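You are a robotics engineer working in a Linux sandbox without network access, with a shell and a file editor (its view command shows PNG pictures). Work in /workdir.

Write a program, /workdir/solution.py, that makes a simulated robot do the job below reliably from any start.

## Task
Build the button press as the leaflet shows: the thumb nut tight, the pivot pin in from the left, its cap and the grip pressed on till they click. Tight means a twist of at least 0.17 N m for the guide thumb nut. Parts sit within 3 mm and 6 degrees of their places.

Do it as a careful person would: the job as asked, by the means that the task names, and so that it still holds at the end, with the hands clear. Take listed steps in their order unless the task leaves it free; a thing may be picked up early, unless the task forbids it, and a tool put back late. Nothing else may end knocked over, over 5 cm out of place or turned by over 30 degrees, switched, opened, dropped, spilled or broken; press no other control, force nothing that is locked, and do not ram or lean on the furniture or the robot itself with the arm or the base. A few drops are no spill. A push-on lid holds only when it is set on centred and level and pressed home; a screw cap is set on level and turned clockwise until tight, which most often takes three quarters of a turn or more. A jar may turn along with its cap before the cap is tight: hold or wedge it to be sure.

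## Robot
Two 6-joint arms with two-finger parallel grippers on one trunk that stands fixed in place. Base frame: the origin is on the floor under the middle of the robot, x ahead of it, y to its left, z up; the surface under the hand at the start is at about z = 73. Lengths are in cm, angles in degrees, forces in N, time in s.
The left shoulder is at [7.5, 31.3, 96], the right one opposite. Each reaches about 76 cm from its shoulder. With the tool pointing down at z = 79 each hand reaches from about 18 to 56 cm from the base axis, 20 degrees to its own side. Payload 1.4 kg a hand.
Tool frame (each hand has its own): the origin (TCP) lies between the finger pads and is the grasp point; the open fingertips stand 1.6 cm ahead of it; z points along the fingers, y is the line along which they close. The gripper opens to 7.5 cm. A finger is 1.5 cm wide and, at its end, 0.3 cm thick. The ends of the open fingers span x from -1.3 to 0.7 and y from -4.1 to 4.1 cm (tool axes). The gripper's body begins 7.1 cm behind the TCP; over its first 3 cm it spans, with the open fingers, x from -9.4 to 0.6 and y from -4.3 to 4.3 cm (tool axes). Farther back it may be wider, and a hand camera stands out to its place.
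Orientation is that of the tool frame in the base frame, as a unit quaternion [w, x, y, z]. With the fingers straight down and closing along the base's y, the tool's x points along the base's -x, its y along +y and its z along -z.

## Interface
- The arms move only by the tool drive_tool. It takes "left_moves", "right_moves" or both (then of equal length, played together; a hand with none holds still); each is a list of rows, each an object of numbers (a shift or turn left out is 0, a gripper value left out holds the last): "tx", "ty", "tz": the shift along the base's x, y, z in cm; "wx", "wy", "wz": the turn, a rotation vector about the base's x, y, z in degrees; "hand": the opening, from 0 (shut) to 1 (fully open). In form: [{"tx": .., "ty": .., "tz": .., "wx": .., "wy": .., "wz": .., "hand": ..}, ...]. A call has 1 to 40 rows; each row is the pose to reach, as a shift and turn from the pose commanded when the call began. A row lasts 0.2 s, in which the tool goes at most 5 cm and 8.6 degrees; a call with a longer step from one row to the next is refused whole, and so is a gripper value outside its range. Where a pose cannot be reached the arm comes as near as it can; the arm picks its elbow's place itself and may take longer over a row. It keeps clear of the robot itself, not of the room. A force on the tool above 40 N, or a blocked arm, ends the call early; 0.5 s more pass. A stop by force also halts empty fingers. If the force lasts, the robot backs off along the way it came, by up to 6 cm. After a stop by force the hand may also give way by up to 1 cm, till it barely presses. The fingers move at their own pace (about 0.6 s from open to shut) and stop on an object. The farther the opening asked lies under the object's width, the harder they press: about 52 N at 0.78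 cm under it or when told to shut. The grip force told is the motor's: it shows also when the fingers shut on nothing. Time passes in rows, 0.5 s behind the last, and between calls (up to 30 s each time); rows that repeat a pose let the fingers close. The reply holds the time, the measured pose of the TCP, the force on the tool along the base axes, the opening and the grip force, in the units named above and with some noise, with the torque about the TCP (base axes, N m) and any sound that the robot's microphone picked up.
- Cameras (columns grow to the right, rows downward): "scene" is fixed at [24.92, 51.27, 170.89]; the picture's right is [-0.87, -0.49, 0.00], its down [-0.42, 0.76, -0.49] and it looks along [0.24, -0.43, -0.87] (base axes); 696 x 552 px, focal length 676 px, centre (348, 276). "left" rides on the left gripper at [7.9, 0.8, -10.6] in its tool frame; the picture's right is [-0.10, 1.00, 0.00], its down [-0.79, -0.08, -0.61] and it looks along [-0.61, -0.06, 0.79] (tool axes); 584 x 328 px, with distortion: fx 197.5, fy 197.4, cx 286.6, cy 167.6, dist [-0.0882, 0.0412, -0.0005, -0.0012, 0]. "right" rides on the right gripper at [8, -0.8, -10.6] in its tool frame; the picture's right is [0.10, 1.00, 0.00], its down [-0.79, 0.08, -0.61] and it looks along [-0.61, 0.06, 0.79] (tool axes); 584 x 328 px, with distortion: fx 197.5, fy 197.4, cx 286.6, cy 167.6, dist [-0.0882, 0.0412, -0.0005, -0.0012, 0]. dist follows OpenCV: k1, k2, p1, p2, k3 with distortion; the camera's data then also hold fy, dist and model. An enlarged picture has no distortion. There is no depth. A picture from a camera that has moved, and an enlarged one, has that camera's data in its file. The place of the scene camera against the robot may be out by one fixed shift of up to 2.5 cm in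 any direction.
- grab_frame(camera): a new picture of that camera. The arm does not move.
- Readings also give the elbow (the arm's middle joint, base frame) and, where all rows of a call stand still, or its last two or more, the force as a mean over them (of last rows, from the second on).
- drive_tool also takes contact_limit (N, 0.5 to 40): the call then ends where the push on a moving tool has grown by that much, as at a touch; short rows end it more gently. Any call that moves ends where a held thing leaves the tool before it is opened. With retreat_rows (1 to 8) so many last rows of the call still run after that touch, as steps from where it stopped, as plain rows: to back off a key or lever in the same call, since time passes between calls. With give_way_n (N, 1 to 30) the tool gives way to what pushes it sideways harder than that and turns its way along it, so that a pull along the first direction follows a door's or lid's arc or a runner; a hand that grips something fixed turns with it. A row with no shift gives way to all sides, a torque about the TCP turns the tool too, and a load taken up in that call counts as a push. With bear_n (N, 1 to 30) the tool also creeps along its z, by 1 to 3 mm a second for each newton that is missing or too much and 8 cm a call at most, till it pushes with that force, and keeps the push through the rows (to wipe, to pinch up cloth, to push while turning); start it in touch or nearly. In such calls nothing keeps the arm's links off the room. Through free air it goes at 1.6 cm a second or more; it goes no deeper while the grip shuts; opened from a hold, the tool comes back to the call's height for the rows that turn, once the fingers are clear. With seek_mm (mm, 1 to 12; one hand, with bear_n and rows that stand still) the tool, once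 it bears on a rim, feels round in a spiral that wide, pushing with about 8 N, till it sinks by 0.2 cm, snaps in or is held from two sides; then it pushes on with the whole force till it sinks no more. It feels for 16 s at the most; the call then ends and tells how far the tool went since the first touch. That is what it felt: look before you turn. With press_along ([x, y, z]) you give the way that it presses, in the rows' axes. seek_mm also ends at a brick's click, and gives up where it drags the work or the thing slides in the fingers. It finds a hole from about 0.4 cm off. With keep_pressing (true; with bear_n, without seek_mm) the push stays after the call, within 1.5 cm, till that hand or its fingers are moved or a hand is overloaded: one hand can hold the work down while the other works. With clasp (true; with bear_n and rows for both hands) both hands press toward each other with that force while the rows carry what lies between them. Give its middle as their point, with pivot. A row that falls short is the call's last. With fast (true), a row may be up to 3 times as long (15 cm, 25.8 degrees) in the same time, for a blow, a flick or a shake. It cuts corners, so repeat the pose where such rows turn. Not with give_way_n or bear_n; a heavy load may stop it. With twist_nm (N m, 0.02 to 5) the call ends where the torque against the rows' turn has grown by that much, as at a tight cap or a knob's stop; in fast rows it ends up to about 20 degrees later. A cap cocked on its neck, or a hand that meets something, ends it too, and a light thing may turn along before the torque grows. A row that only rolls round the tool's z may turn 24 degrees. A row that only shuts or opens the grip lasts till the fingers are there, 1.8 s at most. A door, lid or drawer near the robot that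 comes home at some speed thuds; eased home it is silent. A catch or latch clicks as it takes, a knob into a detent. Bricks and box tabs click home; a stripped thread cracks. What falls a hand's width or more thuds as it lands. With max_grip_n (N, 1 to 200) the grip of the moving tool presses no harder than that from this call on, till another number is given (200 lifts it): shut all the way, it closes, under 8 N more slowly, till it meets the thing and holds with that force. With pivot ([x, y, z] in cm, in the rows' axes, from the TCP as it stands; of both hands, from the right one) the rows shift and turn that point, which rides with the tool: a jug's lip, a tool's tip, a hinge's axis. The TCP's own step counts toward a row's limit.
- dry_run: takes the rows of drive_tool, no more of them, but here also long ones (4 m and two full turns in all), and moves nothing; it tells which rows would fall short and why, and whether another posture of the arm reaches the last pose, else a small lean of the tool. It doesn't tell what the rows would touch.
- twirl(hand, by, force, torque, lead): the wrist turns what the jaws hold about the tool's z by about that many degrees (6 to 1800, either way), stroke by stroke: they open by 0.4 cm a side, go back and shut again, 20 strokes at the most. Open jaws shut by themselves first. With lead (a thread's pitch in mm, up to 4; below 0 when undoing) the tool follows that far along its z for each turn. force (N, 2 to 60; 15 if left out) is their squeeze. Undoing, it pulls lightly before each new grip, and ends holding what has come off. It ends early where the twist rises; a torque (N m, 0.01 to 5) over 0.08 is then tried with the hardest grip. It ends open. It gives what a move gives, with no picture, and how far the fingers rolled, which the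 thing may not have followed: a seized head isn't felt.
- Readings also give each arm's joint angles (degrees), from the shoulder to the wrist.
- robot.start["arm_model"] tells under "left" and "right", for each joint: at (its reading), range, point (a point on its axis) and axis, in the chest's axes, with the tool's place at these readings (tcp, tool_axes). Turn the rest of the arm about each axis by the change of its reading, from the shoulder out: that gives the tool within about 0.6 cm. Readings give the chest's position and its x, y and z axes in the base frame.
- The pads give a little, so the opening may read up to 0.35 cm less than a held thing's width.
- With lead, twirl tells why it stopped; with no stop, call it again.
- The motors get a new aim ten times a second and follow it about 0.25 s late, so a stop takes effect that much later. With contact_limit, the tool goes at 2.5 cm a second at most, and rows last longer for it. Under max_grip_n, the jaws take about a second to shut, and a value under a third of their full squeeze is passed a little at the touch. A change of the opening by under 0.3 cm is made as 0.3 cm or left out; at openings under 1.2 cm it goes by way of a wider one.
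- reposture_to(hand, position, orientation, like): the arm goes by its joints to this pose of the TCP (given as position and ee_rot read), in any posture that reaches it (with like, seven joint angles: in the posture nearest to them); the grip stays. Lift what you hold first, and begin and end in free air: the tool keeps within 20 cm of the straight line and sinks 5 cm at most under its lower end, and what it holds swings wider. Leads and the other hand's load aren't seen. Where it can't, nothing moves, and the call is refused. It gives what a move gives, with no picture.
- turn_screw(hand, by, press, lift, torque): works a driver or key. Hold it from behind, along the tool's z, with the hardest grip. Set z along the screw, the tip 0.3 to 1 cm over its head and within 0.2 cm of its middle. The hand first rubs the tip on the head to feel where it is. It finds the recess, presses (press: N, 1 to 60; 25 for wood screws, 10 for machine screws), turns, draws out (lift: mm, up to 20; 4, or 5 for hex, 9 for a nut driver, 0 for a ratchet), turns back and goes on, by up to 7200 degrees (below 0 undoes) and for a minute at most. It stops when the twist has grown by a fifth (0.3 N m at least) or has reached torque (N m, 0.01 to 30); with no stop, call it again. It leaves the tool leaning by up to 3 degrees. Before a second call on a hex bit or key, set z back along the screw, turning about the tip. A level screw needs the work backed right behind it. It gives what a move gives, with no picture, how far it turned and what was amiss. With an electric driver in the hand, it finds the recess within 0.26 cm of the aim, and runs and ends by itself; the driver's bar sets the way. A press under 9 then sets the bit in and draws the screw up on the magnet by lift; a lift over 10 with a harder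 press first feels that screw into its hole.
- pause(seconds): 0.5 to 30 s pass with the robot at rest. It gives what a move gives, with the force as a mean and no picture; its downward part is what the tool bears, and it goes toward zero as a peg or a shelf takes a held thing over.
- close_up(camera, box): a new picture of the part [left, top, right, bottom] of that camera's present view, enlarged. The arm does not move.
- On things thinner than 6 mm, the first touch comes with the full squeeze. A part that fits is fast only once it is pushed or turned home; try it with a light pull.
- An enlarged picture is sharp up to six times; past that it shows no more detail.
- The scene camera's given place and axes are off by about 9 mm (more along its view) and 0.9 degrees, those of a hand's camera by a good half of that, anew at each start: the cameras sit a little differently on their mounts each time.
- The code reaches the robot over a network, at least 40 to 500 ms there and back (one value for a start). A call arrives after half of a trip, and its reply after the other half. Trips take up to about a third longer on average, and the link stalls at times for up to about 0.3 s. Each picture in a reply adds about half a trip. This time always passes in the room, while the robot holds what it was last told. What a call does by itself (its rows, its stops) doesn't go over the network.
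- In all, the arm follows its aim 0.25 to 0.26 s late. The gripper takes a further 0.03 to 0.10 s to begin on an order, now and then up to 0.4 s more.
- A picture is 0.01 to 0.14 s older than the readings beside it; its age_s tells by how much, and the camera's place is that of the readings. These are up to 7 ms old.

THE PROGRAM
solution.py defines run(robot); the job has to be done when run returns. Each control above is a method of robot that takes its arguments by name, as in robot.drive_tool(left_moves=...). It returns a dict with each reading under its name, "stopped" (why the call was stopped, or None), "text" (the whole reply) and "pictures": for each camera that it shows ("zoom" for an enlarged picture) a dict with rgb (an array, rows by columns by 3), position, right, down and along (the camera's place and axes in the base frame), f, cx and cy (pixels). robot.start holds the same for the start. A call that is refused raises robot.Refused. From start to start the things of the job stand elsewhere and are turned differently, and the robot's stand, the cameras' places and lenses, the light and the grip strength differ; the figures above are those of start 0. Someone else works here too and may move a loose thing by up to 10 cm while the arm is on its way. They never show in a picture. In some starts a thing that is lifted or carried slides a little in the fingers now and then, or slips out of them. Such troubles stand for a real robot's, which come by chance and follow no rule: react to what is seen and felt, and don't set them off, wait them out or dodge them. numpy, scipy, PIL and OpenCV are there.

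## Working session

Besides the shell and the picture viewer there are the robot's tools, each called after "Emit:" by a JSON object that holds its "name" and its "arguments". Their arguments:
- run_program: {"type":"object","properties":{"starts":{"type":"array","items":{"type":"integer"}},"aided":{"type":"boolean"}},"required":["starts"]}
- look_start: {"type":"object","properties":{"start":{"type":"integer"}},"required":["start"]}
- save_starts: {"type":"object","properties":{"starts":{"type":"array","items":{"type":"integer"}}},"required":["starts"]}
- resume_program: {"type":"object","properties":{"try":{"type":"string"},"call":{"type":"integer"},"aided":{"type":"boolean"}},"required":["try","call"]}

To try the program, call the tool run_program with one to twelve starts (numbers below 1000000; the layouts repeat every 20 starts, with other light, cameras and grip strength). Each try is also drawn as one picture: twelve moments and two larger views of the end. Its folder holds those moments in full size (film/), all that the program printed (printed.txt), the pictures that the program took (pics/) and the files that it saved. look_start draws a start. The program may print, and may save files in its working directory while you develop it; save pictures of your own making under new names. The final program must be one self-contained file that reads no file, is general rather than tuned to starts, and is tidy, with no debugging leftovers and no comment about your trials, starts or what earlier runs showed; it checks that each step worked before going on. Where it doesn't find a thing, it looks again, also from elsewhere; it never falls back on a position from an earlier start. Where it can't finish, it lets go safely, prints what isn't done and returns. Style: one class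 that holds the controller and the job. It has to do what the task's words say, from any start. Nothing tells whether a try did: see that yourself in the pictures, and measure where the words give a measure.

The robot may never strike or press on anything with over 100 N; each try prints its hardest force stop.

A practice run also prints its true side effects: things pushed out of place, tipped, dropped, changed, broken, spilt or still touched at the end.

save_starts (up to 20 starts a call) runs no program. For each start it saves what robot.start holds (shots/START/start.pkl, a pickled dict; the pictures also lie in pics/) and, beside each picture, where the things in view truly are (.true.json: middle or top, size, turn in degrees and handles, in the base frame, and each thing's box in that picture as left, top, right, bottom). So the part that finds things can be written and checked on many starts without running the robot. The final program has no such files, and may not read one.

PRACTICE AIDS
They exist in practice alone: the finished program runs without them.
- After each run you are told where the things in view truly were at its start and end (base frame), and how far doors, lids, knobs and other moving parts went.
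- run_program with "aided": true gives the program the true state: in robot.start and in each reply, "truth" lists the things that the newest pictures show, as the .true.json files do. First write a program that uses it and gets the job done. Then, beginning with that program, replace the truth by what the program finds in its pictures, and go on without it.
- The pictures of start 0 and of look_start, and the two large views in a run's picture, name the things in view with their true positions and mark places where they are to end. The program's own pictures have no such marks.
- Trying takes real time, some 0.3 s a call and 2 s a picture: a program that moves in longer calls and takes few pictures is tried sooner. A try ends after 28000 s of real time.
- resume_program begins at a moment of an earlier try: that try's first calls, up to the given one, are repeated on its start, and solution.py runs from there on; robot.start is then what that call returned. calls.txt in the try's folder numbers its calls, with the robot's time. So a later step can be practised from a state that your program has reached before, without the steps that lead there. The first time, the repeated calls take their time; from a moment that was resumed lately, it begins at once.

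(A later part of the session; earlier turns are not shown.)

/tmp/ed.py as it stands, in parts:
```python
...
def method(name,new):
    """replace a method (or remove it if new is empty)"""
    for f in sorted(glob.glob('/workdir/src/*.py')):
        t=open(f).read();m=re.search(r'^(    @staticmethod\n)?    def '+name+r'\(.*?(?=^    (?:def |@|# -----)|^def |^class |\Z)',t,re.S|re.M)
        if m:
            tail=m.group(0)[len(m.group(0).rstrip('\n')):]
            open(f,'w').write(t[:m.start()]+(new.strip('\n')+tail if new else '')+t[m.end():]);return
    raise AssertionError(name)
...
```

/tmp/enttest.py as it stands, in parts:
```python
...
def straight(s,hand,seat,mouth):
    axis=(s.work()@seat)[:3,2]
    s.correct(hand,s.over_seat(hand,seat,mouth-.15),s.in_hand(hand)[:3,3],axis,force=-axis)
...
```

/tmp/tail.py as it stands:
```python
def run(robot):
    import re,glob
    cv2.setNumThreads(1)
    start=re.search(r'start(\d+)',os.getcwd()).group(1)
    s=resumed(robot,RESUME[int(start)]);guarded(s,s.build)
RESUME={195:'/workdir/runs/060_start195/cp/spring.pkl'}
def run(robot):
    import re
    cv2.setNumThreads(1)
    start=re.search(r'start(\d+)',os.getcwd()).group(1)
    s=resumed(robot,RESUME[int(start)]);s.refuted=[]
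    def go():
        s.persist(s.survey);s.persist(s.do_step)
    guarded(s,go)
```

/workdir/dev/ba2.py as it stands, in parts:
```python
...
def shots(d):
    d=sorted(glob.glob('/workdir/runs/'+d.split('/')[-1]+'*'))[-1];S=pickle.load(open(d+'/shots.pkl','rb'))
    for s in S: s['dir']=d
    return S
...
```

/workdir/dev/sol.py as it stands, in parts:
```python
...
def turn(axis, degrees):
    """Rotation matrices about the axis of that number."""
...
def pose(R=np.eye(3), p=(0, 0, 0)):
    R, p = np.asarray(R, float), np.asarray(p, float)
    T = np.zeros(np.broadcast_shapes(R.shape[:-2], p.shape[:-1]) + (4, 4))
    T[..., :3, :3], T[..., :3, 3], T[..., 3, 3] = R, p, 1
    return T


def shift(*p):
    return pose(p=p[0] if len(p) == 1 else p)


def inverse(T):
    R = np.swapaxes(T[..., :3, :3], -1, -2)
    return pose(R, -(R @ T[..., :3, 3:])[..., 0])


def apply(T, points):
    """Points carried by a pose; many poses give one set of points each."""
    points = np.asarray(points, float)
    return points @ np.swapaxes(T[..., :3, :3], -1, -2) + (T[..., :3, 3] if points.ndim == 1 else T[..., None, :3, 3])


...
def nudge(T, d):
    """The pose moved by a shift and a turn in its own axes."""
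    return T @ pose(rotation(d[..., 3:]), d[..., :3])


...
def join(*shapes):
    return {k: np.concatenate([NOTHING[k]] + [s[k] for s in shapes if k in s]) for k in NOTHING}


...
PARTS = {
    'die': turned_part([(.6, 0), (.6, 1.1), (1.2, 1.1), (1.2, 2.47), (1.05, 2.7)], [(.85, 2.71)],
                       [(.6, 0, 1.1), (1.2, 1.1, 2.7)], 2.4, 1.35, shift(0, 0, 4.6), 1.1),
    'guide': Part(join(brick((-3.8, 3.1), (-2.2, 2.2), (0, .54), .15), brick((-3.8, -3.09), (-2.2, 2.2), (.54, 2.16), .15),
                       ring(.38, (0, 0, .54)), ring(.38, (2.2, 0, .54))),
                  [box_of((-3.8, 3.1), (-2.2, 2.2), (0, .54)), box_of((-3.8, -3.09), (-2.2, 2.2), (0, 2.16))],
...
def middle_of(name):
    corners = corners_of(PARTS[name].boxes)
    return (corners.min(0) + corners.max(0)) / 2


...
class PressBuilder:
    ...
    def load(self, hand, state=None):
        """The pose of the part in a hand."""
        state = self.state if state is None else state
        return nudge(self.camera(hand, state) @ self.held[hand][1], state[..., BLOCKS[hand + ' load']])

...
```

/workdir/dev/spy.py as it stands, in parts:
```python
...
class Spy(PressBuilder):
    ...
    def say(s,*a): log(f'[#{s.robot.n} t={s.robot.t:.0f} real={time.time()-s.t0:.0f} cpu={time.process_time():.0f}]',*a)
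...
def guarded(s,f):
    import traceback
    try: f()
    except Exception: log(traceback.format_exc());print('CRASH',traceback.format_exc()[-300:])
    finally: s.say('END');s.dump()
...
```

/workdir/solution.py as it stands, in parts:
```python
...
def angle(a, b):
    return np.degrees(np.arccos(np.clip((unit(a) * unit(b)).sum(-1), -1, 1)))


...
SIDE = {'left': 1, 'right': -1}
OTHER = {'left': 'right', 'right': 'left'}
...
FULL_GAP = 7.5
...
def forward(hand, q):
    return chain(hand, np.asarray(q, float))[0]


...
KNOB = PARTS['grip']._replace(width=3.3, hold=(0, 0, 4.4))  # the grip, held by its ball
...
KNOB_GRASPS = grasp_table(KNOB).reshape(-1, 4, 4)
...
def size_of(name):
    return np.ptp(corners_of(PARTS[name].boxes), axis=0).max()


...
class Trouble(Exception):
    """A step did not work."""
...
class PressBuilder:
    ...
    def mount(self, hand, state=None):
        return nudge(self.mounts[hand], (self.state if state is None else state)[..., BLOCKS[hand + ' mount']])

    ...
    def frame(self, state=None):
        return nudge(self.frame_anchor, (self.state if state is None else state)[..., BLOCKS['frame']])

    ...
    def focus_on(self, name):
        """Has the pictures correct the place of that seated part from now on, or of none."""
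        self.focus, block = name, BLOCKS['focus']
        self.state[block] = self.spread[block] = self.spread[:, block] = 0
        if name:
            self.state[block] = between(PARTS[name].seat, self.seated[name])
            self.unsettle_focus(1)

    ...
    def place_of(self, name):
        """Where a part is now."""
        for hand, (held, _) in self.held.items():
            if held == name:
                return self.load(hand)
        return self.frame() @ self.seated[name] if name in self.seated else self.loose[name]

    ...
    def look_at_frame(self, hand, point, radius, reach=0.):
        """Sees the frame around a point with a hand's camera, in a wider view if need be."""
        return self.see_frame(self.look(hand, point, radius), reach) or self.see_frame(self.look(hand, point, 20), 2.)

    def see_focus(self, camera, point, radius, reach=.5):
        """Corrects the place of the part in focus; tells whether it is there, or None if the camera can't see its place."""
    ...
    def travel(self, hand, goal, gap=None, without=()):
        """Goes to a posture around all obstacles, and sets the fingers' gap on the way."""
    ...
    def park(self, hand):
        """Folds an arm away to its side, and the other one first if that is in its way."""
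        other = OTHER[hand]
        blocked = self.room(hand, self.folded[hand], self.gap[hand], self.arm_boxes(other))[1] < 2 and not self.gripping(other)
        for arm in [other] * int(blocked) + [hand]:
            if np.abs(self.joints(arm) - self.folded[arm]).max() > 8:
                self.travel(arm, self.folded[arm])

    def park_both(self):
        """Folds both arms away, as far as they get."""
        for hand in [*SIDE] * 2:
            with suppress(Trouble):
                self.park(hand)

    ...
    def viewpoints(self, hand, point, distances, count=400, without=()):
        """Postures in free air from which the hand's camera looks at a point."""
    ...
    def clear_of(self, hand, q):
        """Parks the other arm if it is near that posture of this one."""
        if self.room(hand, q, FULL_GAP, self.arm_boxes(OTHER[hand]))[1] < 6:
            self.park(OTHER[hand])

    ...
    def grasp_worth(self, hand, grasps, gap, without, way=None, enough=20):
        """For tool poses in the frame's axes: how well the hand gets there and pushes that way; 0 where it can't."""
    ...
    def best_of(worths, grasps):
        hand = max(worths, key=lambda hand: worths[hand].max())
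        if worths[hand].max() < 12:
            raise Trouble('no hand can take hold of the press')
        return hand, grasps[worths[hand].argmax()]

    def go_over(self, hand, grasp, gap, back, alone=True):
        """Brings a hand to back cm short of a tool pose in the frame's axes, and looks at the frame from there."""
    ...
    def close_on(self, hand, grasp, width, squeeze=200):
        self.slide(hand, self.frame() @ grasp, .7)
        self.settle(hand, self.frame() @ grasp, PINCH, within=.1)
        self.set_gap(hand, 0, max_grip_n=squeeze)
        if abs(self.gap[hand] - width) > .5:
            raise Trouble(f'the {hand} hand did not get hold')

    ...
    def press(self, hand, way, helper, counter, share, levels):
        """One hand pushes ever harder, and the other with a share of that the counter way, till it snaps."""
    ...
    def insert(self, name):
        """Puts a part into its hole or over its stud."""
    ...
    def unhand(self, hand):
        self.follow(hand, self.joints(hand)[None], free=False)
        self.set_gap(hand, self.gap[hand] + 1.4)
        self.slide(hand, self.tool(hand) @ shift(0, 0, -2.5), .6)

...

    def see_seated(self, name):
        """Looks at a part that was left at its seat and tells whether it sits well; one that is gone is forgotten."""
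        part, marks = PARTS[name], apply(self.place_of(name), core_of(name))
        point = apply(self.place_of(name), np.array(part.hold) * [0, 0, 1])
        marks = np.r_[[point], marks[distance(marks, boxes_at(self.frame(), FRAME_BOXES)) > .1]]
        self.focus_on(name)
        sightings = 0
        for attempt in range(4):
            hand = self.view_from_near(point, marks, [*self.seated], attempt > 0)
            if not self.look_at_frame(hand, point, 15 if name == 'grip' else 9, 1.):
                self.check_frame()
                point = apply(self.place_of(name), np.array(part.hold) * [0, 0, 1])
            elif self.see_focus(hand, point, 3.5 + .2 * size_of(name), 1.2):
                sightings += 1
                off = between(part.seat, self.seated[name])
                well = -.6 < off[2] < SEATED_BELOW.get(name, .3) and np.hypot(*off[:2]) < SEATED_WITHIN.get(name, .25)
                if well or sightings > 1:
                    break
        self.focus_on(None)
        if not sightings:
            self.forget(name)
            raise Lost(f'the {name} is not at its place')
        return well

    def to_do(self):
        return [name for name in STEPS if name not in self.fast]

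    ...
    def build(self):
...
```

View /tmp/a.png

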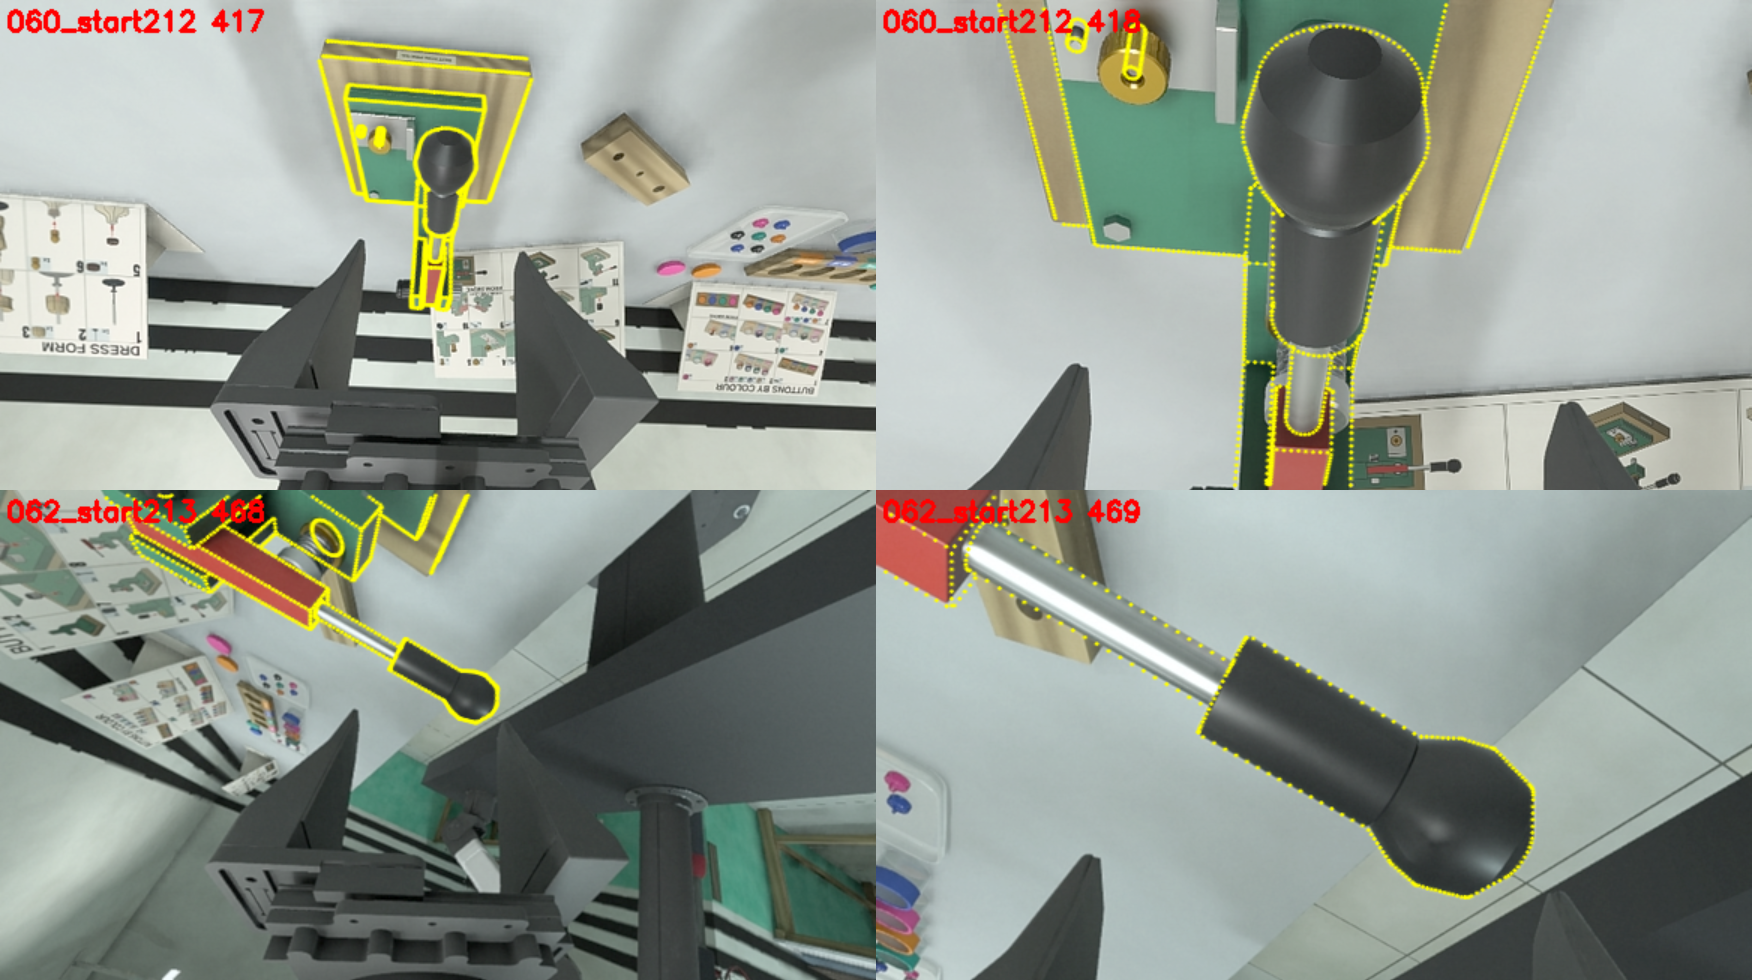

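```bash
cd /workdir/dev; cat > t4.py <<'E'
import numpy as np,glob,pickle,re
from sol import *
np.set_printoptions(precision=3,suppress=True,linewidth=170)
NAMES={'frame':'press frame','die':'lower die','guide':'edge guide','nut':'guide thumb nut','bush':'guide bush','ram':None,'lever':'press lever','pin':'pivot pin','cap':'pivot cap','grip':'lever grip'}
R={};E=[]
for d in sorted(glob.glob('../runs/0[56][0-9]_*')):
    try: S=pickle.load(open(d+'/shots.pkl','rb'));log=open(d+'/log.txt').read()
    except Exception: continue
    if 'DONE grip' not in log or 'start164' in d: continue
    T=S[-1]['truth'];F=T['press frame'];M=pose(turn(2,F['yaw']),F['centre'])@shift(-1.75,-4.25,-12.1)
    for k,v in T.items():
        if 'centre' in v: R.setdefault(k,[]).append(apply(inverse(M),v['centre']))
    E.append(apply(S[-1]['seated']['grip'],middle_of('grip')))
for k,v in R.items():
    v=np.array(v)
    if v.std(0).max()<1: print(k,len(v),v.mean(0),v.std(0),T[k]['size'])
E=np.array(E);print('est',E.mean(0),E.std(0))
g=np.array(R['lever grip']);l=np.array(R['press lever'])
print(np.corrcoef(E[:,0],g[:,0])[0,1],(g-E).mean(0),(g-E).std(0),np.sort((g-E)[:,0]))
for k in ('lower die','guide bush','guide thumb nut','pivot pin'): print(k,np.corrcoef((g-E)[:,0],np.array(R[k]).T)[0,1:])
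E
python t4.py; grep -o '"[^"]*": *{' /workdir/start0/pics/000_scene.json | head; ls /workdir/start0 /workdir/start0/pics
```

```text
press frame 72 [ 1.75  4.25 12.1 ] [0. 0. 0.] [21.5, 20.5, 24.2]
lower die 72 [0.001 0.004 5.9  ] [0.048 0.049 0.   ] [2.4, 2.4, 2.7]
guide bush 72 [-0.02  -0.042 16.5  ] [0.06  0.045 0.   ] [2.8, 2.8, 3.6]
return spring 72 [-0.048 -0.091 19.5  ] [0.094 0.075 0.   ] [2.2, 2.2, 2.4]
press ram 72 [-0.033 -0.069 16.7  ] [0.078 0.054 0.   ] [2.6, 2.6, 10.0]
press lever 72 [ 0.009 -1.995 22.7  ] [0.078 0.052 0.   ] [1.6, 2.0, 18.8]
pivot pin 72 [-0.111  5.552 22.7  ] [0.046 0.041 0.   ] [2.0, 2.0, 6.4]
edge guide 72 [ 6.294 -0.043  6.8  ] [0.053 0.058 0.   ] [6.9, 4.4, 2.2]
pivot cap 72 [ 2.841  5.558 22.7  ] [0.047 0.048 0.   ] [2.0, 2.0, 1.7]
lever grip 72 [  0.014 -10.994  22.6  ] [0.12  0.055 0.   ] [3.3, 3.3, 7.2]
guide thumb nut 72 [ 6.604 -0.006  7.2  ] [0.046 0.045 0.   ] [2.5, 2.5, 1.9]
/workdir/start0:
pics

/workdir/start0/pics:
000_left.json
000_left.png
000_right.json
000_right.png
000_scene.json
000_scene.pngTraceback (most recent call last):
  File "/workdir/dev/t4.py", line 16, in <module>
    if v.std(0).max()<1: print(k,len(v),v.mean(0),v.std(0),T[k]['size'])
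                                                           ~^^^
KeyError: 'orange coat button'
```

```bash
cd /workdir/dev; sed -i "s/if v.std(0).max()<1: print(k,len(v),v.mean(0),v.std(0),T\[k\]\['size'\])/if len(v)>60 and v.std(0).max()<1: print(k,len(v),v.mean(0),v.std(0))/" t4.py; python t4.py | tail -12; cat ends.py | head -30; cat /tmp/ends66.txt
```

```text
edge guide 72 [ 6.294 -0.043  6.8  ] [0.053 0.058 0.   ]
pivot cap 72 [ 2.841  5.558 22.7  ] [0.047 0.048 0.   ]
lever grip 72 [  0.014 -10.994  22.6  ] [0.12  0.055 0.   ]
guide thumb nut 72 [ 6.604 -0.006  7.2  ] [0.046 0.045 0.   ]
est [ -0.014 -11.061  22.685] [0.078 0.079 0.043]
0.5696440327040314 [ 0.028  0.066 -0.085] [0.099 0.081 0.043] [-0.143 -0.141 -0.125 -0.125 -0.122 -0.121 -0.095 -0.084 -0.083 -0.082 -0.08  -0.075 -0.069 -0.065 -0.054 -0.054 -0.049 -0.047 -0.044 -0.042 -0.029 -0.027 -0.025 -0.024
 -0.014 -0.009 -0.008 -0.004 -0.004 -0.002  0.002  0.003  0.004  0.005  0.008  0.009  0.015  0.019  0.024  0.027  0.029  0.03   0.037  0.043  0.047  0.048  0.049  0.056
  0.059  0.076  0.077  0.084  0.086  0.09   0.098  0.104  0.105  0.106  0.107  0.109  0.127  0.136  0.139  0.142  0.161  0.165  0.168  0.222  0.236  0.24   0.264  0.285]
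lower die [0.317 0.106 0.   ]
guide bush [ 0.299 -0.111    nan]
guide thumb nut [0.472 0.202 0.   ]
pivot pin [-0.059  0.098 -0.   ]
"""end states as printed by run_program: offsets of each part from its seat, in the frame's axes"""
import numpy as np,sys
names='frame die bush spring ram lever pin guide cap grip nut'.split()
seat=dict(frame=(1.75,4.25,85.1),die=(0,0,78.9),bush=(0,0,89.5),spring=(0,0,92.5),ram=(0,0,89.7),lever=(0,-2.05,95.7),pin=(-.1,5.5,95.7),
          guide=(6.29,0,79.8),cap=(2.82,5.5,95.7),grip=(0,-10.95,95.6),nut=(6.64,0,80.2))
def check(start,text):
    P=np.array(text.split(),float).reshape(11,4);S=np.array([seat[n] for n in names])
    best=None
    for yaw in P[0,3]+np.linspace(-.5,.5,21):   # the printed turn is rounded to a degree
        a=np.radians(yaw);R=np.array([[np.cos(a),-np.sin(a)],[np.sin(a),np.cos(a)]])
        L=(P[:,:2]-P[0,:2])@R+S[0,:2];e=np.c_[L,P[:,2]]-S
        c=(e[[1,2,6,10],:2]**2).sum()
        if best is None or c<best[0]: best=c,e
    d=np.linalg.norm(best[1],axis=1)*10
    t=[(P[i,3]-P[0,3]-o+90)%180-90 for i,o in((5,0),(6,90),(7,0),(8,90))]
    print(start,'mm:',' '.join(f'{n} {v:.1f}' for n,v in zip(names[1:],d[1:])),'| worst',names[d.argmax()],round(d.max(),1),'| deg',np.abs(t).max())
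if __name__=='__main__':
    for line in open(sys.argv[1]):
        if line.strip(): check(*line.split(':'))
251: 48.0 -10.8 85.1 -83 43.6 -9.6 78.9 -148 43.6 -9.6 89.5 -147 43.5 -9.5 92.5 128 43.5 -9.6 89.7 -90 41.6 -9.9 95.7 -82 49.1 -8.8 95.7 -173 44.5 -15.9 79.8 -84 49.5 -11.7 95.7 -173 32.7 -11.1 95.6 -83 44.4 -16.2 80.2 176
252: 46.2 -9.2 85.1 -82 41.8 -8.0 78.9 -139 41.7 -8.0 89.5 -73 41.7 -7.9 92.5 -114 41.7 -8.0 89.7 45 39.8 -8.4 95.7 -82 47.2 -7.2 95.7 -172 42.6 -14.3 79.8 -82 47.6 -10.1 95.7 -172 30.9 -9.6 95.6 -83 42.6 -14.5 80.2 -15
253: 48.1 -10.5 85.1 -84 43.7 -9.3 78.9 -111 43.7 -9.2 89.5 -168 43.6 -9.2 92.5 -59 43.7 -9.2 89.7 120 41.8 -9.5 95.7 -83 49.2 -8.5 95.7 6 44.4 -15.5 79.8 -84 49.6 -11.4 95.7 -174 32.8 -10.5 95.6 109 44.4 -15.8 80.2 96
254: 45.8 -14.9 85.1 -85 41.4 -13.5 78.9 64 41.3 -13.6 89.5 -6 41.2 -13.6 92.5 -92 41.3 -13.6 89.7 54 39.4 -13.7 95.7 -85 46.9 -12.9 95.7 5 41.9 -19.9 79.8 -84 47.2 -15.8 95.7 -175 30.4 -14.5 95.6 95 42.0 -20.1 80.2 106
255: 47.2 -15.0 85.1 -87 42.8 -13.5 78.9 10 42.8 -13.4 89.5 -126 nan nan nan nan 42.8 -13.4 89.7 -178 40.8 -13.6 95.7 -87 48.4 -13.0 95.7 3 43.1 -19.7 79.8 -87 48.5 -16.0 95.7 -177 31.9 -14.1 95.6 -97 43.2 -20.0 80.2 53
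256: 47.3 -12.9 85.1 -87 42.9 -11.4 78.9 29 42.9 -11.4 89.5 48 42.8 -11.3 92.5 -159 42.8 -11.4 89.7 -167 40.9 -11.5 95.7 -87 48.5 -11.0 95.7 3 43.2 -17.7 79.8 -87 48.6 -13.9 95.7 3 31.9 -12.1 95.6 -87 43.3 -18.0 80.2 55
257: 48.2 -10.2 85.1 -92 44.0 -8.3 78.9 10 44.0 -8.2 89.5 -75 43.9 -8.1 92.5 170 43.9 -8.2 89.7 81 42.0 -8.2 95.7 -92 49.6 -8.4 95.7 -1 43.8 -14.6 79.8 -92 49.5 -11.3 95.7 -2 33.0 -7.8 95.6 -93 43.8 -14.9 80.2 -89
258: 46.4 -6.5 85.1 -85 42.1 -5.1 78.9 -102 42.0 -5.1 89.5 20 42.0 -5.1 92.5 -88 42.0 -5.1 89.7 155 39.9 -5.4 95.7 -84 47.5 -4.5 95.7 5 42.6 -11.4 79.8 -85 47.7 -7.5 95.7 5 30.9 -6.3 95.6 -85 42.6 -11.7 80.2 15
numpy/lib/_function_base_impl.py:3065: RuntimeWarning: invalid value encountered in divide
  c /= stddev[:, None]
numpy/lib/_function_base_impl.py:3066: RuntimeWarning: invalid value encountered in divide
  c /= stddev[None, :]
```

View /workdir/start0/pics/000_scene.png

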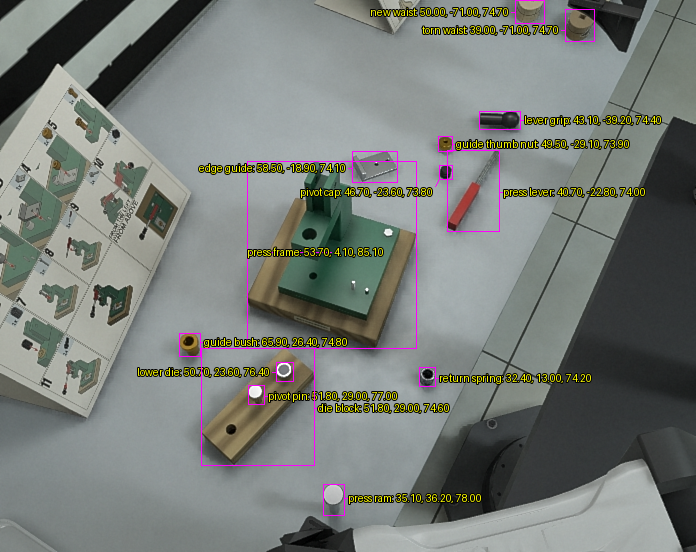

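```bash
cd /workdir/dev; cat > t5.py <<'E'
import numpy as np,glob,pickle,re
from sol import *
np.set_printoptions(precision=2,suppress=True,linewidth=170)
for d in sorted(glob.glob('../runs/0[56][0-9]_*')):
    try: log=open(d+'/log.txt').read()
    except Exception: continue
    if 'DONE grip' not in log or 'snap_grip [] True' not in log: continue
    t=log[log.rindex('snap_grip [] True'):log.index('DONE grip')]
    out=[]
    for n,h,sc,vec in re.findall(r'v(\d+) (\w+) focus grip True ([\d.]+) \[([^\]]*)\]',t):
        v=np.array(vec.split(),float);out.append(f"{h[0]}{apply(nudge(PARTS['grip'].seat,v),middle_of('grip'))[0]:+.2f}")
    print(d[8:],' '.join(out),'| moved' if 'Trouble' in t else '')
E
python t5.py
```

```text
052_start110 r+0.71 l+0.04 
052_start124 r-0.02 
052_start126 l+0.06 
052_start142 r+0.23 r-0.06 
052_start143 r+0.04 
052_start147 r+0.29 r-0.07 
052_start149 r+0.27 r+0.05 
052_start154 r+0.25 r+0.25 r-0.04 | moved
052_start157 r+0.02 
052_start159 r-0.17 r+0.05 
055_start145 r+0.18 r+0.02 
055_start160 r+0.38 r+0.26 r-0.09 
055_start161 r-0.17 r+0.09 
055_start163 r+0.41 r+0.43 r-0.03 
055_start164 r-0.65 r-0.09 
055_start166 r+0.11 
055_start171 r-0.12 
055_start172 r+0.01 
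055_start173 r-0.12 
055_start175 r+0.02 
055_start176 r-0.06 
059_start160 r-0.45 r-0.16 
059_start164 r+0.06 
059_start168 r-0.09 
059_start182 r+0.32 l+0.13 
059_start183 r+0.13 
059_start185 l-0.71 r-0.15 
059_start186 r-0.46 r-0.10 
059_start189 l-0.07 
059_start193 r-0.27 r+0.02 
059_start194 r+0.27 r+0.05 
060_start181 r+0.02 
060_start187 r-0.29 r-0.12 
060_start197 r-0.59 r-0.16 
060_start198 r+0.08 
060_start199 r+0.43 r+0.10 
060_start210 r+0.41 r-0.03 
060_start211 r+0.06 
060_start212 r+0.05 
062_start196 r+0.05 
062_start200 r-0.31 r-0.11 
062_start202 l-0.01 
062_start203 r+0.33 r+0.09 
062_start204 r-0.01 
062_start205 r+0.06 
062_start206 r-0.25 l-0.04 
062_start209 r-0.38 r-0.17 
062_start213 r-0.04 
062_start214 r+0.33 r-0.02 
062_start215 r+0.12 
063_start208 r+0.70 r+0.05 
063_start216 r+0.50 l+0.24 r-0.07 
063_start217 r+0.55 l+0.06 
063_start218 r+0.31 l+0.04 
063_start219 r-0.44 l-0.12 
063_start220 l-0.14 l-0.49 l+0.07 
063_start221 r+0.23 r+0.05 
063_start222 l+0.53 r+0.04 
063_start223 r+0.09 
063_start224 l-0.54 r-0.20 l+0.00 
063_start225 r-0.46 r-0.07 
063_start226 r-0.85 r-0.04 
064_start227 r-0.23 r-0.09 
064_start228 r+0.44 l-0.05 
064_start229 r-0.02 
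064_start230 r+0.36 r-0.07 
064_start231 r+0.27 l-0.04 
064_start232 l+0.44 r+0.21 l+0.42 r-0.31 r-0.17 
064_start233 l-0.00 
064_start234 l-0.02 
064_start235 r+0.34 r+0.42 r-0.21 r-0.15 
064_start236 r-0.01 
064_start237 r-0.32 r-0.05 
064_start238 r-0.03 
```

```bash
cd /workdir; cat dev/full.py; cat build.py; sed -n 1,200p dev/spy.py | cut -c1-200
```

```text
def run(robot):
    cv2.setNumThreads(1);s=Spy(robot);guarded(s,s.build)
#!/usr/bin/env python3
"""build.py [tail.py]: src/*.py -> dev/sol.py and solution.py (with the dev tail if given)"""
import sys,glob
code=''.join(open(f).read() for f in sorted(glob.glob('/workdir/src/*.py')))
open('/workdir/dev/sol.py','w').write(code)
if len(sys.argv)>1: code+='\n\n'+open('/workdir/dev/spy.py').read()+'\n'+open(sys.argv[1]).read()
open('/workdir/solution.py','w').write(code)
import pickle,time,os,sys
np.set_printoptions(precision=2,suppress=True,linewidth=170)
GY=180
NAMES={'die':'lower die','guide':'edge guide','nut':'guide thumb nut','bush':'guide bush','spring':'return spring','ram':'press ram','lever':'press lever','pin':'pivot pin','cap':'pivot cap','grip':'l
LOG=open('log.txt','a',buffering=1) if __name__!='offline' else sys.stdout
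def log(*a): print(*a,file=LOG)
class Tap:
    def __init__(s,r): s.r=r;s.start=r.start;s.Refused=r.Refused;s.n=0;s.truth={};s.t=0;s.pics=0;s.real=0;s.eat(r.start)
    def eat(s,r):
        for t in r.get('truth',[]) or []: s.truth[t['name']]=t
        s.t=r.get('t',s.t)
    def __getattr__(s,k):
        if k.startswith('__'): raise AttributeError(k)
        def f(**a):
            s.n+=1;t0=time.time();r=getattr(s.r,k)(**a);s.real+=time.time()-t0;s.eat(r);s.pics+=k in('close_up','grab_frame')
            e=[l[:260] for l in r['text'].split('\n') if l.strip() and not l.startswith(('left_','right_','chest','t:')) and 'joints allow' not in l and 'stops so far' not in l] if k not in('close_up'
            if e or r.get('stopped'): log(f'   ! #{s.n} {k}',r.get('stopped'),e)
            return r
        return f
_fit=fit;LAST={}
def fit(shape,T,v,trust,widths=(4,2,1)):
    m=_fit(shape,T,v,trust,widths)
    if 'id' in v:
        d=v['id']['fits'];k=len(shape['edges'])
        if k not in d or m.score>d[k][0]:
            e=outline(shape,m.pose,v);d[k]=(m.score,np.float32(project(v,apply(m.pose,e[:,:3]))),inverse(v['camera'])@m.pose)
    return m
class Spy(PressBuilder):
    def __init__(s,robot):
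        s.shots=[];s.t0=time.time();super().__init__(Tap(robot))
    def say(s,*a): log(f'[#{s.robot.n} t={s.robot.t:.0f} real={time.time()-s.t0:.0f} cpu={time.process_time():.0f}]',*a)
    def look(s,name,point=None,radius=0.):
        v=super().look(name,point,radius);n=len(s.shots);os.makedirs('v',exist_ok=True)
        cv2.imwrite(f'v/{n:03d}.png',v['rgb'][...,::-1])
        v['id']=dict(n=n,call=s.robot.n,name=name,f=v['f'],centre=v['centre'],camera=v['camera'],fits={},by=sys._getframe(1).f_code.co_name,gap=dict(s.gap),read=dict(s.read),mounts=s.mounts,frame=None
        s.shots.append(v['id']);return v
    def see_frame(s,view,*r):
        a=inverse(view['camera'])@s.frame();ok=super().see_frame(view,*r);d=between(a@shift(0,2,15),inverse(view['camera'])@s.frame()@shift(0,2,15))
        log(f"   v{view['id']['n']} {view['name']} frame {'ok' if ok else 'FAILED'} {max([f[0] for f in view['id']['fits'].values()],default=0):.2f}",d);return ok
    def dump(s): pickle.dump(s.shots,open('shots.pkl','wb'))
    def checkpoint(s,tag):
        d={k:v for k,v in s.__dict__.items() if k not in('robot','shots','t0','homed')};d['_truth']=s.robot.truth;d['_n']=s.robot.n
        os.makedirs('cp',exist_ok=True);pickle.dump({k:(v if k!='fixtures' else [tuple(b) for b in v]) for k,v in d.items()},open(f'cp/{tag}.pkl','wb'));s.say('CHECKPOINT',tag,'call',s.robot.n)
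    def restore(s,path):
        d=pickle.load(open(path,'rb'));s.robot.truth=d.pop('_truth');s.robot.n=d.pop('_n');s.__dict__.update(d);s.last_seen=s.last_seen if isinstance(s.last_seen,dict) else {};s.fixtures=[Box(*b) for 
        n=6*len(BLOCKS)-len(s.state);s.state=np.pad(s.state,(0,n));s.spread=np.pad(s.spread,(0,n))
    def true_frame(s):
        t=s.robot.truth['press frame'];return pose(turn(2,t['yaw']),[*t['centre'][:2],73])@shift(-FRAME_MIDDLE)
    def true_parts(s):
        for k,n in NAMES.items():
            t=s.robot.truth.get(n)
            if not t or k in s.seated or k in [n for n,_ in s.held.values()]: continue
            c=np.array(t['centre']);R=turn(2,t['yaw'])
            if k=='block': s.loose[k]=pose(turn(2,t['yaw']+(90 if t['size'][0]<t['size'][1] else 0)),[c[0],c[1],73])
            elif k=='guide': s.loose[k]=pose(R,[c[0],c[1],73])@shift(.35,0,0)
            elif k=='lever': s.loose[k]=pose(turn(2,t['yaw']),[c[0],c[1],73])@shift(0,7.6,0)
            elif k=='grip': s.loose[k]=shift(c[0],c[1],73)@pose(turn(2,t['yaw']+GY))@RESTS['grip'][0]
            else: s.loose[k]=shift(c-[0,0,PARTS[k].height/2])
def resumed(robot,path):
    st=robot.start;d=pickle.load(open(path,'rb'));st['pictures']=d['lens'];s=Spy(robot);s.restore(path);return s
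def best(view): return max([f[0] for f in view['id']['fits'].values()],default=0)
def _wrap(name,fn):
    base=getattr(PressBuilder,name,None)
    if base: setattr(Spy,name,lambda s,*a,**k: fn(s,lambda:base(s,*a,**k),*a,**k))
def _loose(s,f,name,a,view,*r):
    T=f();log(f"   v{view['id']['n']} {name} loose {best(view):.2f}",None if T is None else T[:3,3]-a[:3,3]);return T
def _dumping(tag):
    def g(s,f,*a,**k):
        try: return f()
        except Trouble as e:
            if __name__!='offline': s.args=[[tuple(b) for b in x] if isinstance(x,list) and x and isinstance(x[0],Box) else x for x in a];s.checkpoint(f'fail_{tag}_{s.robot.n}')
            raise
    return g
_wrap('travel',_dumping('travel'))
def _held(s,f,hand,camera=None):
    a=s.load(hand);ok=f();b=s.load(hand);v=s.shots[-1];R=s.frame()[:3,:3].T
    log(f"   v{v['n']} {v['name']} held {ok} {best(dict(id=v)):.2f}",R@(b[:3,3]-a[:3,3]),R@rotvec(b[:3,:3]@a[:3,:3].T));return ok
def _focus(s,f,camera,*a):
    ok=f();v=s.shots[-1];log(f"   v{v['n']} {camera} focus {s.focus} {ok} {best(dict(id=v)):.2f}",s.state[BLOCKS['focus']]);return ok
_wrap('see_focus',_focus)
def _settle(s,f,hand,T,*a,**k):
    n=s.robot.n;s.errs=[];e=f();p=a[0] if a else (0,0,0);s.errs.append(apply(s.tool(hand),p)-apply(T,p));(s.robot.n-n>2) and log(f'   settle in {s.robot.n-n}',np.linalg.norm(s.errs,axis=1));return e
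def _correct(s,f,hand,T,p,*a):
    s.errs.append(apply(s.tool(hand),p)-apply(T,p));return f()
_wrap('correct',_correct)
def _stroke(s,f,hand,seat,keys):
    b=s.off_seat(hand,seat);e=f();log(f'   #{s.robot.n} {sys._getframe(2).f_code.co_name}',b[:3],'->',e,'lag',*s.lag[hand][:,:4].round(1));return e
def _plan(s,f,name,*a):
    L=_dumping('plan')(s,f,name,*a);c,h,g,k,p=L;s.say('plan',name,h,round(angle(g[:3,2],-Z)),'w',width_of(name,g),'skew',k,'cost',round(c,1),None if p is None else (p[:2,3],p[2,:3].round(1)));return L
def _take(s,f,hand,name,grasp,*a):
    ok=f();s.say('take',hand,name,ok,'gap',s.gap[hand],s.joints(hand).round());return ok
for n,fn in dict(see_loose=_loose,see_held=_held,settle=_settle,stroke=_stroke,plan=_plan,take=_take).items(): _wrap(n,fn)
def rel(s,name):
    t=s.robot.truth[NAMES[name]];return apply(inverse(s.true_frame()),t['centre']),t.get('tilt'),t['yaw']
def tf(s):
    t=s.robot.truth.get('press frame');return t and (t['centre'][:2],t['yaw'],t.get('tilt'))
def _step(s,f):
    name=s.to_do()[0];s.say('STEP',name)
    try: f()
    except Trouble as e: s.say('TROUBLE',name,e);raise
    s.say('DONE',name,s.robot.truth and rel(s,name));s.checkpoint(name+'2'*('grip' in s.fast and name=='die'))
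def _haul(s,f,way):
    s.say('haul from',stance_of(s.frame()),tf(s),'to',way[-1],len(way));f();s.say('hauled',stance_of(s.frame()),tf(s))
def _hg(s,f,way):
    h,g,c=f();s.say('  grasp',h,g[:3,3],'tilt',angle(g[:3,2],-Z).round(),'spin',heading(g[:3,1]).round(),c,'to',way[c-1],'effort',s.haul_loads(h,frame_at(way[:c],73.),g)[1].max().round(2));return h,g,
def _survey(s,f):
    n=len(s.shots);m=s.missing();f();e={}
    if s.robot.truth:
        L=s.loose;s.loose={};s.true_parts();T,s.loose=s.loose,L
        e={k:round(float(d),1) for k in L if k in T and (d:=np.linalg.norm(apply(L[k],middle_of(k))-apply(T[k],middle_of(k))))>1.5}
    s.say('survey',len(s.shots)-n,'pics; sought',m,'errors',e,'frame',stance_of(s.frame()),tf(s))
def _mark(tag):
    def g(s,f,*a,**k): r=f();s.checkpoint(tag);return r
    return g
def _tell(tag):
    def g(s,f,*a,**k):
        try: r=f()
        except Trouble as e: s.say(tag,'TROUBLE',e);raise
        s.say(tag,[x for x in a if isinstance(x,(str,Exception))],r if not isinstance(r,tuple) else r[0]);return r
    return g
for n,fn in dict(do_step=_step,haul=_haul,haul_grasp=_hg,survey=_survey,get_ready=_mark('ready'),bring_home=_mark('home'),
  **{k:_tell(k) for k in 'see_seated tighten_nut snap_cap snap_grip press recover forget find_frame inspect_loose set_down lay_down tumble refute enter lower retake leave'.split()}).items(): _wrap(n,f
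_push=PressBuilder.push
def push(s,hand,T,*a,**k):
    ok=_push(s,hand,T,*a,**k)
    if sys._getframe(1).f_code.co_name=='drag': log('   drag',ok,'off',between(T if T.ndim==2 else T[-1],s.tool(hand)).round(1),'lead',s.lead(hand).round(1),'F',a[1][-1].round(),a[2][-1].round(1),'gap
    return ok
Spy.push=push
_drive=PressBuilder.drive
def drive(s,aims,gaps=None,**o):
    ok=_drive(s,aims,gaps,**o);by=sys._getframe(1).f_code.co_name
    if by=='press': log('   press',ok,*[f"{k[0]} at {apply(inverse(s.frame()),s.tool(k)[:3,3])} q {s.joints(k).round()} maxlead {np.abs(joints_for(k,aims[k])[0]-s.read[k]).max(0).round(1)}" for k in S
    return ok
Spy.drive=drive
def guarded(s,f):
    import traceback
    try: f()
    except Exception: log(traceback.format_exc());print('CRASH',traceback.format_exc()[-300:])
    finally: s.say('END');s.dump()
PATIENCE=7
_recover=Spy.recover
def recover(s,t):
    s.troubles=getattr(s,'troubles',0)+1
    if s.troubles>PATIENCE: raise RuntimeError('too many troubles')
    return _recover(s,t)
Spy.recover=recover
_ready,_home=Spy.get_ready,Spy.bring_home
Spy.get_ready=lambda s: None if s.loose else _ready(s)
def _home2(s):
    if s.seated and not getattr(s,'homed',False): s.homed=True;return
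    s.homed=True;return _home(s)
Spy.bring_home=_home2
_wrap('centre_lever',_tell('centre_lever'));_wrap('take_bearings',_tell('take_bearings'))

_wrap('shove',_tell('shove'))
_shoving=PressBuilder.shoving
def shoving(s,hand,name,way):
    w,h,tools=r=_shoving(s,hand,name,way)
    if np.isfinite(w): log('   shoving',h,round(heading(way)),round(w,1),apply(tools,FINGERTIP)[1:].round(1).tolist())
    return r
Spy.shoving=shoving
```

```bash
cd /workdir; python - <<'E'
import sys
sys.path.insert(0,'/workdir/dev'); from ed import *
method('centre_lever','''    def grip_aside(self, anew):
        """How far the grip is seen beside the middle of the press."""
        self.see_seated('grip', anew)
        return apply(self.seated['grip'], middle_of('grip'))[0]

    def centre_lever(self):
        """The lever has play in the fork; fingers that close on its ball from both sides set it straight."""
        grasps = PARTS['grip'].seat @ KNOB_GRASPS
        grasps, aside = grasps[np.abs(grasps[:, 0, 1]) > .99], 0.
        for attempt in range(8):
            off, allowed = self.grip_aside(False), .11 + .02 * attempt
            if abs(off) < allowed + .06:
                off = (off + self.grip_aside(True)) / 2
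            if abs(off) < allowed:
                return
            aside -= off * .5 * (attempt > 0)
            worths = {hand: self.grasp_worth(hand, grasps, KNOB.width + 2.2, ['grip', 'arm']) for hand in SIDE}
            hand, grasp = self.best_of(worths, shift(aside * X) @ grasps)
            self.park(OTHER[hand])
            self.go_over(hand, grasp, KNOB.width + 2.2, 2.5)
            self.close_on(hand, grasp, KNOB.width, 15)
            self.unhand(hand)
        raise Trouble('the lever does not stay straight')
''')
sub("def see_seated(self, name):","def see_seated(self, name, anew=False):")
sub("[*self.seated], attempt > 0)","[*self.seated], anew or attempt > 0)")
E
diff -r src /tmp/src_065
cat > dev/full2.py <<'E'
def extra(s):
    s.build()
    if s.to_do(): return
    point=apply(s.place_of('grip'),middle_of('grip'));seen=[]
    for i in range(6):
        best=None
        for hand in SIDE:
            for q in s.viewpoints(hand,point,(17,32),500,['arm'])[:60]:
                eye=(forward(hand,q)@s.mount(hand))[:3,3]
                w=min([angle(eye-point,e) for e in seen],default=0)-np.linalg.norm(eye-point)-abs(angle(eye-point,Z)-45)/2
                if best is None or w>best[0]: best=w,hand,q,eye
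        _,hand,q,eye=best;seen.append(eye-point)
        s.clear_of(hand,q);s.travel(hand,q,FULL_GAP);s.focus_on('grip')
        ok=s.look_at_frame(hand,point,15,1.) and s.see_focus(hand,point,3.5+.2*size_of('grip'),1.2)
        s.say('EXTRA',hand,ok,apply(inverse(s.frame()),eye)-[0,-11,22.7],apply(s.seated['grip'],middle_of('grip')))
        s.focus_on(None)
    s.park_both()
def run(robot):
    cv2.setNumThreads(1);s=Spy(robot);guarded(s,lambda:extra(s))
E
python build.py dev/full2.py; python -c "import ast;ast.parse(open('solution.py').read())"
```

```text
diff -r src/h_job.py /tmp/src_065/h_job.py
182,186d181
<     def grip_aside(self, anew):
<         """How far the grip is seen beside the middle of the press."""
<         self.see_seated('grip', anew)
<         return apply(self.seated['grip'], middle_of('grip'))[0]
< 
191,195c186,189
<         for attempt in range(8):
<             off, allowed = self.grip_aside(False), .11 + .02 * attempt
<             if abs(off) < allowed + .06:
<                 off = (off + self.grip_aside(True)) / 2
<             if abs(off) < allowed:
---
>         for attempt in range(5):
>             self.see_seated('grip')
>             off = apply(self.seated['grip'], middle_of('grip'))[0]
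>             if abs(off) < .14 + .03 * attempt:
197c191
<             aside -= off * .5 * (attempt > 0)
---
>             aside -= off * .8 * (attempt > 0)
243c237
<     def see_seated(self, name, anew=False):
---
>     def see_seated(self, name):
251c245
<             hand = self.view_from_near(point, marks, [*self.seated], anew or attempt > 0)
---
>             hand = self.view_from_near(point, marks, [*self.seated], attempt > 0)
```

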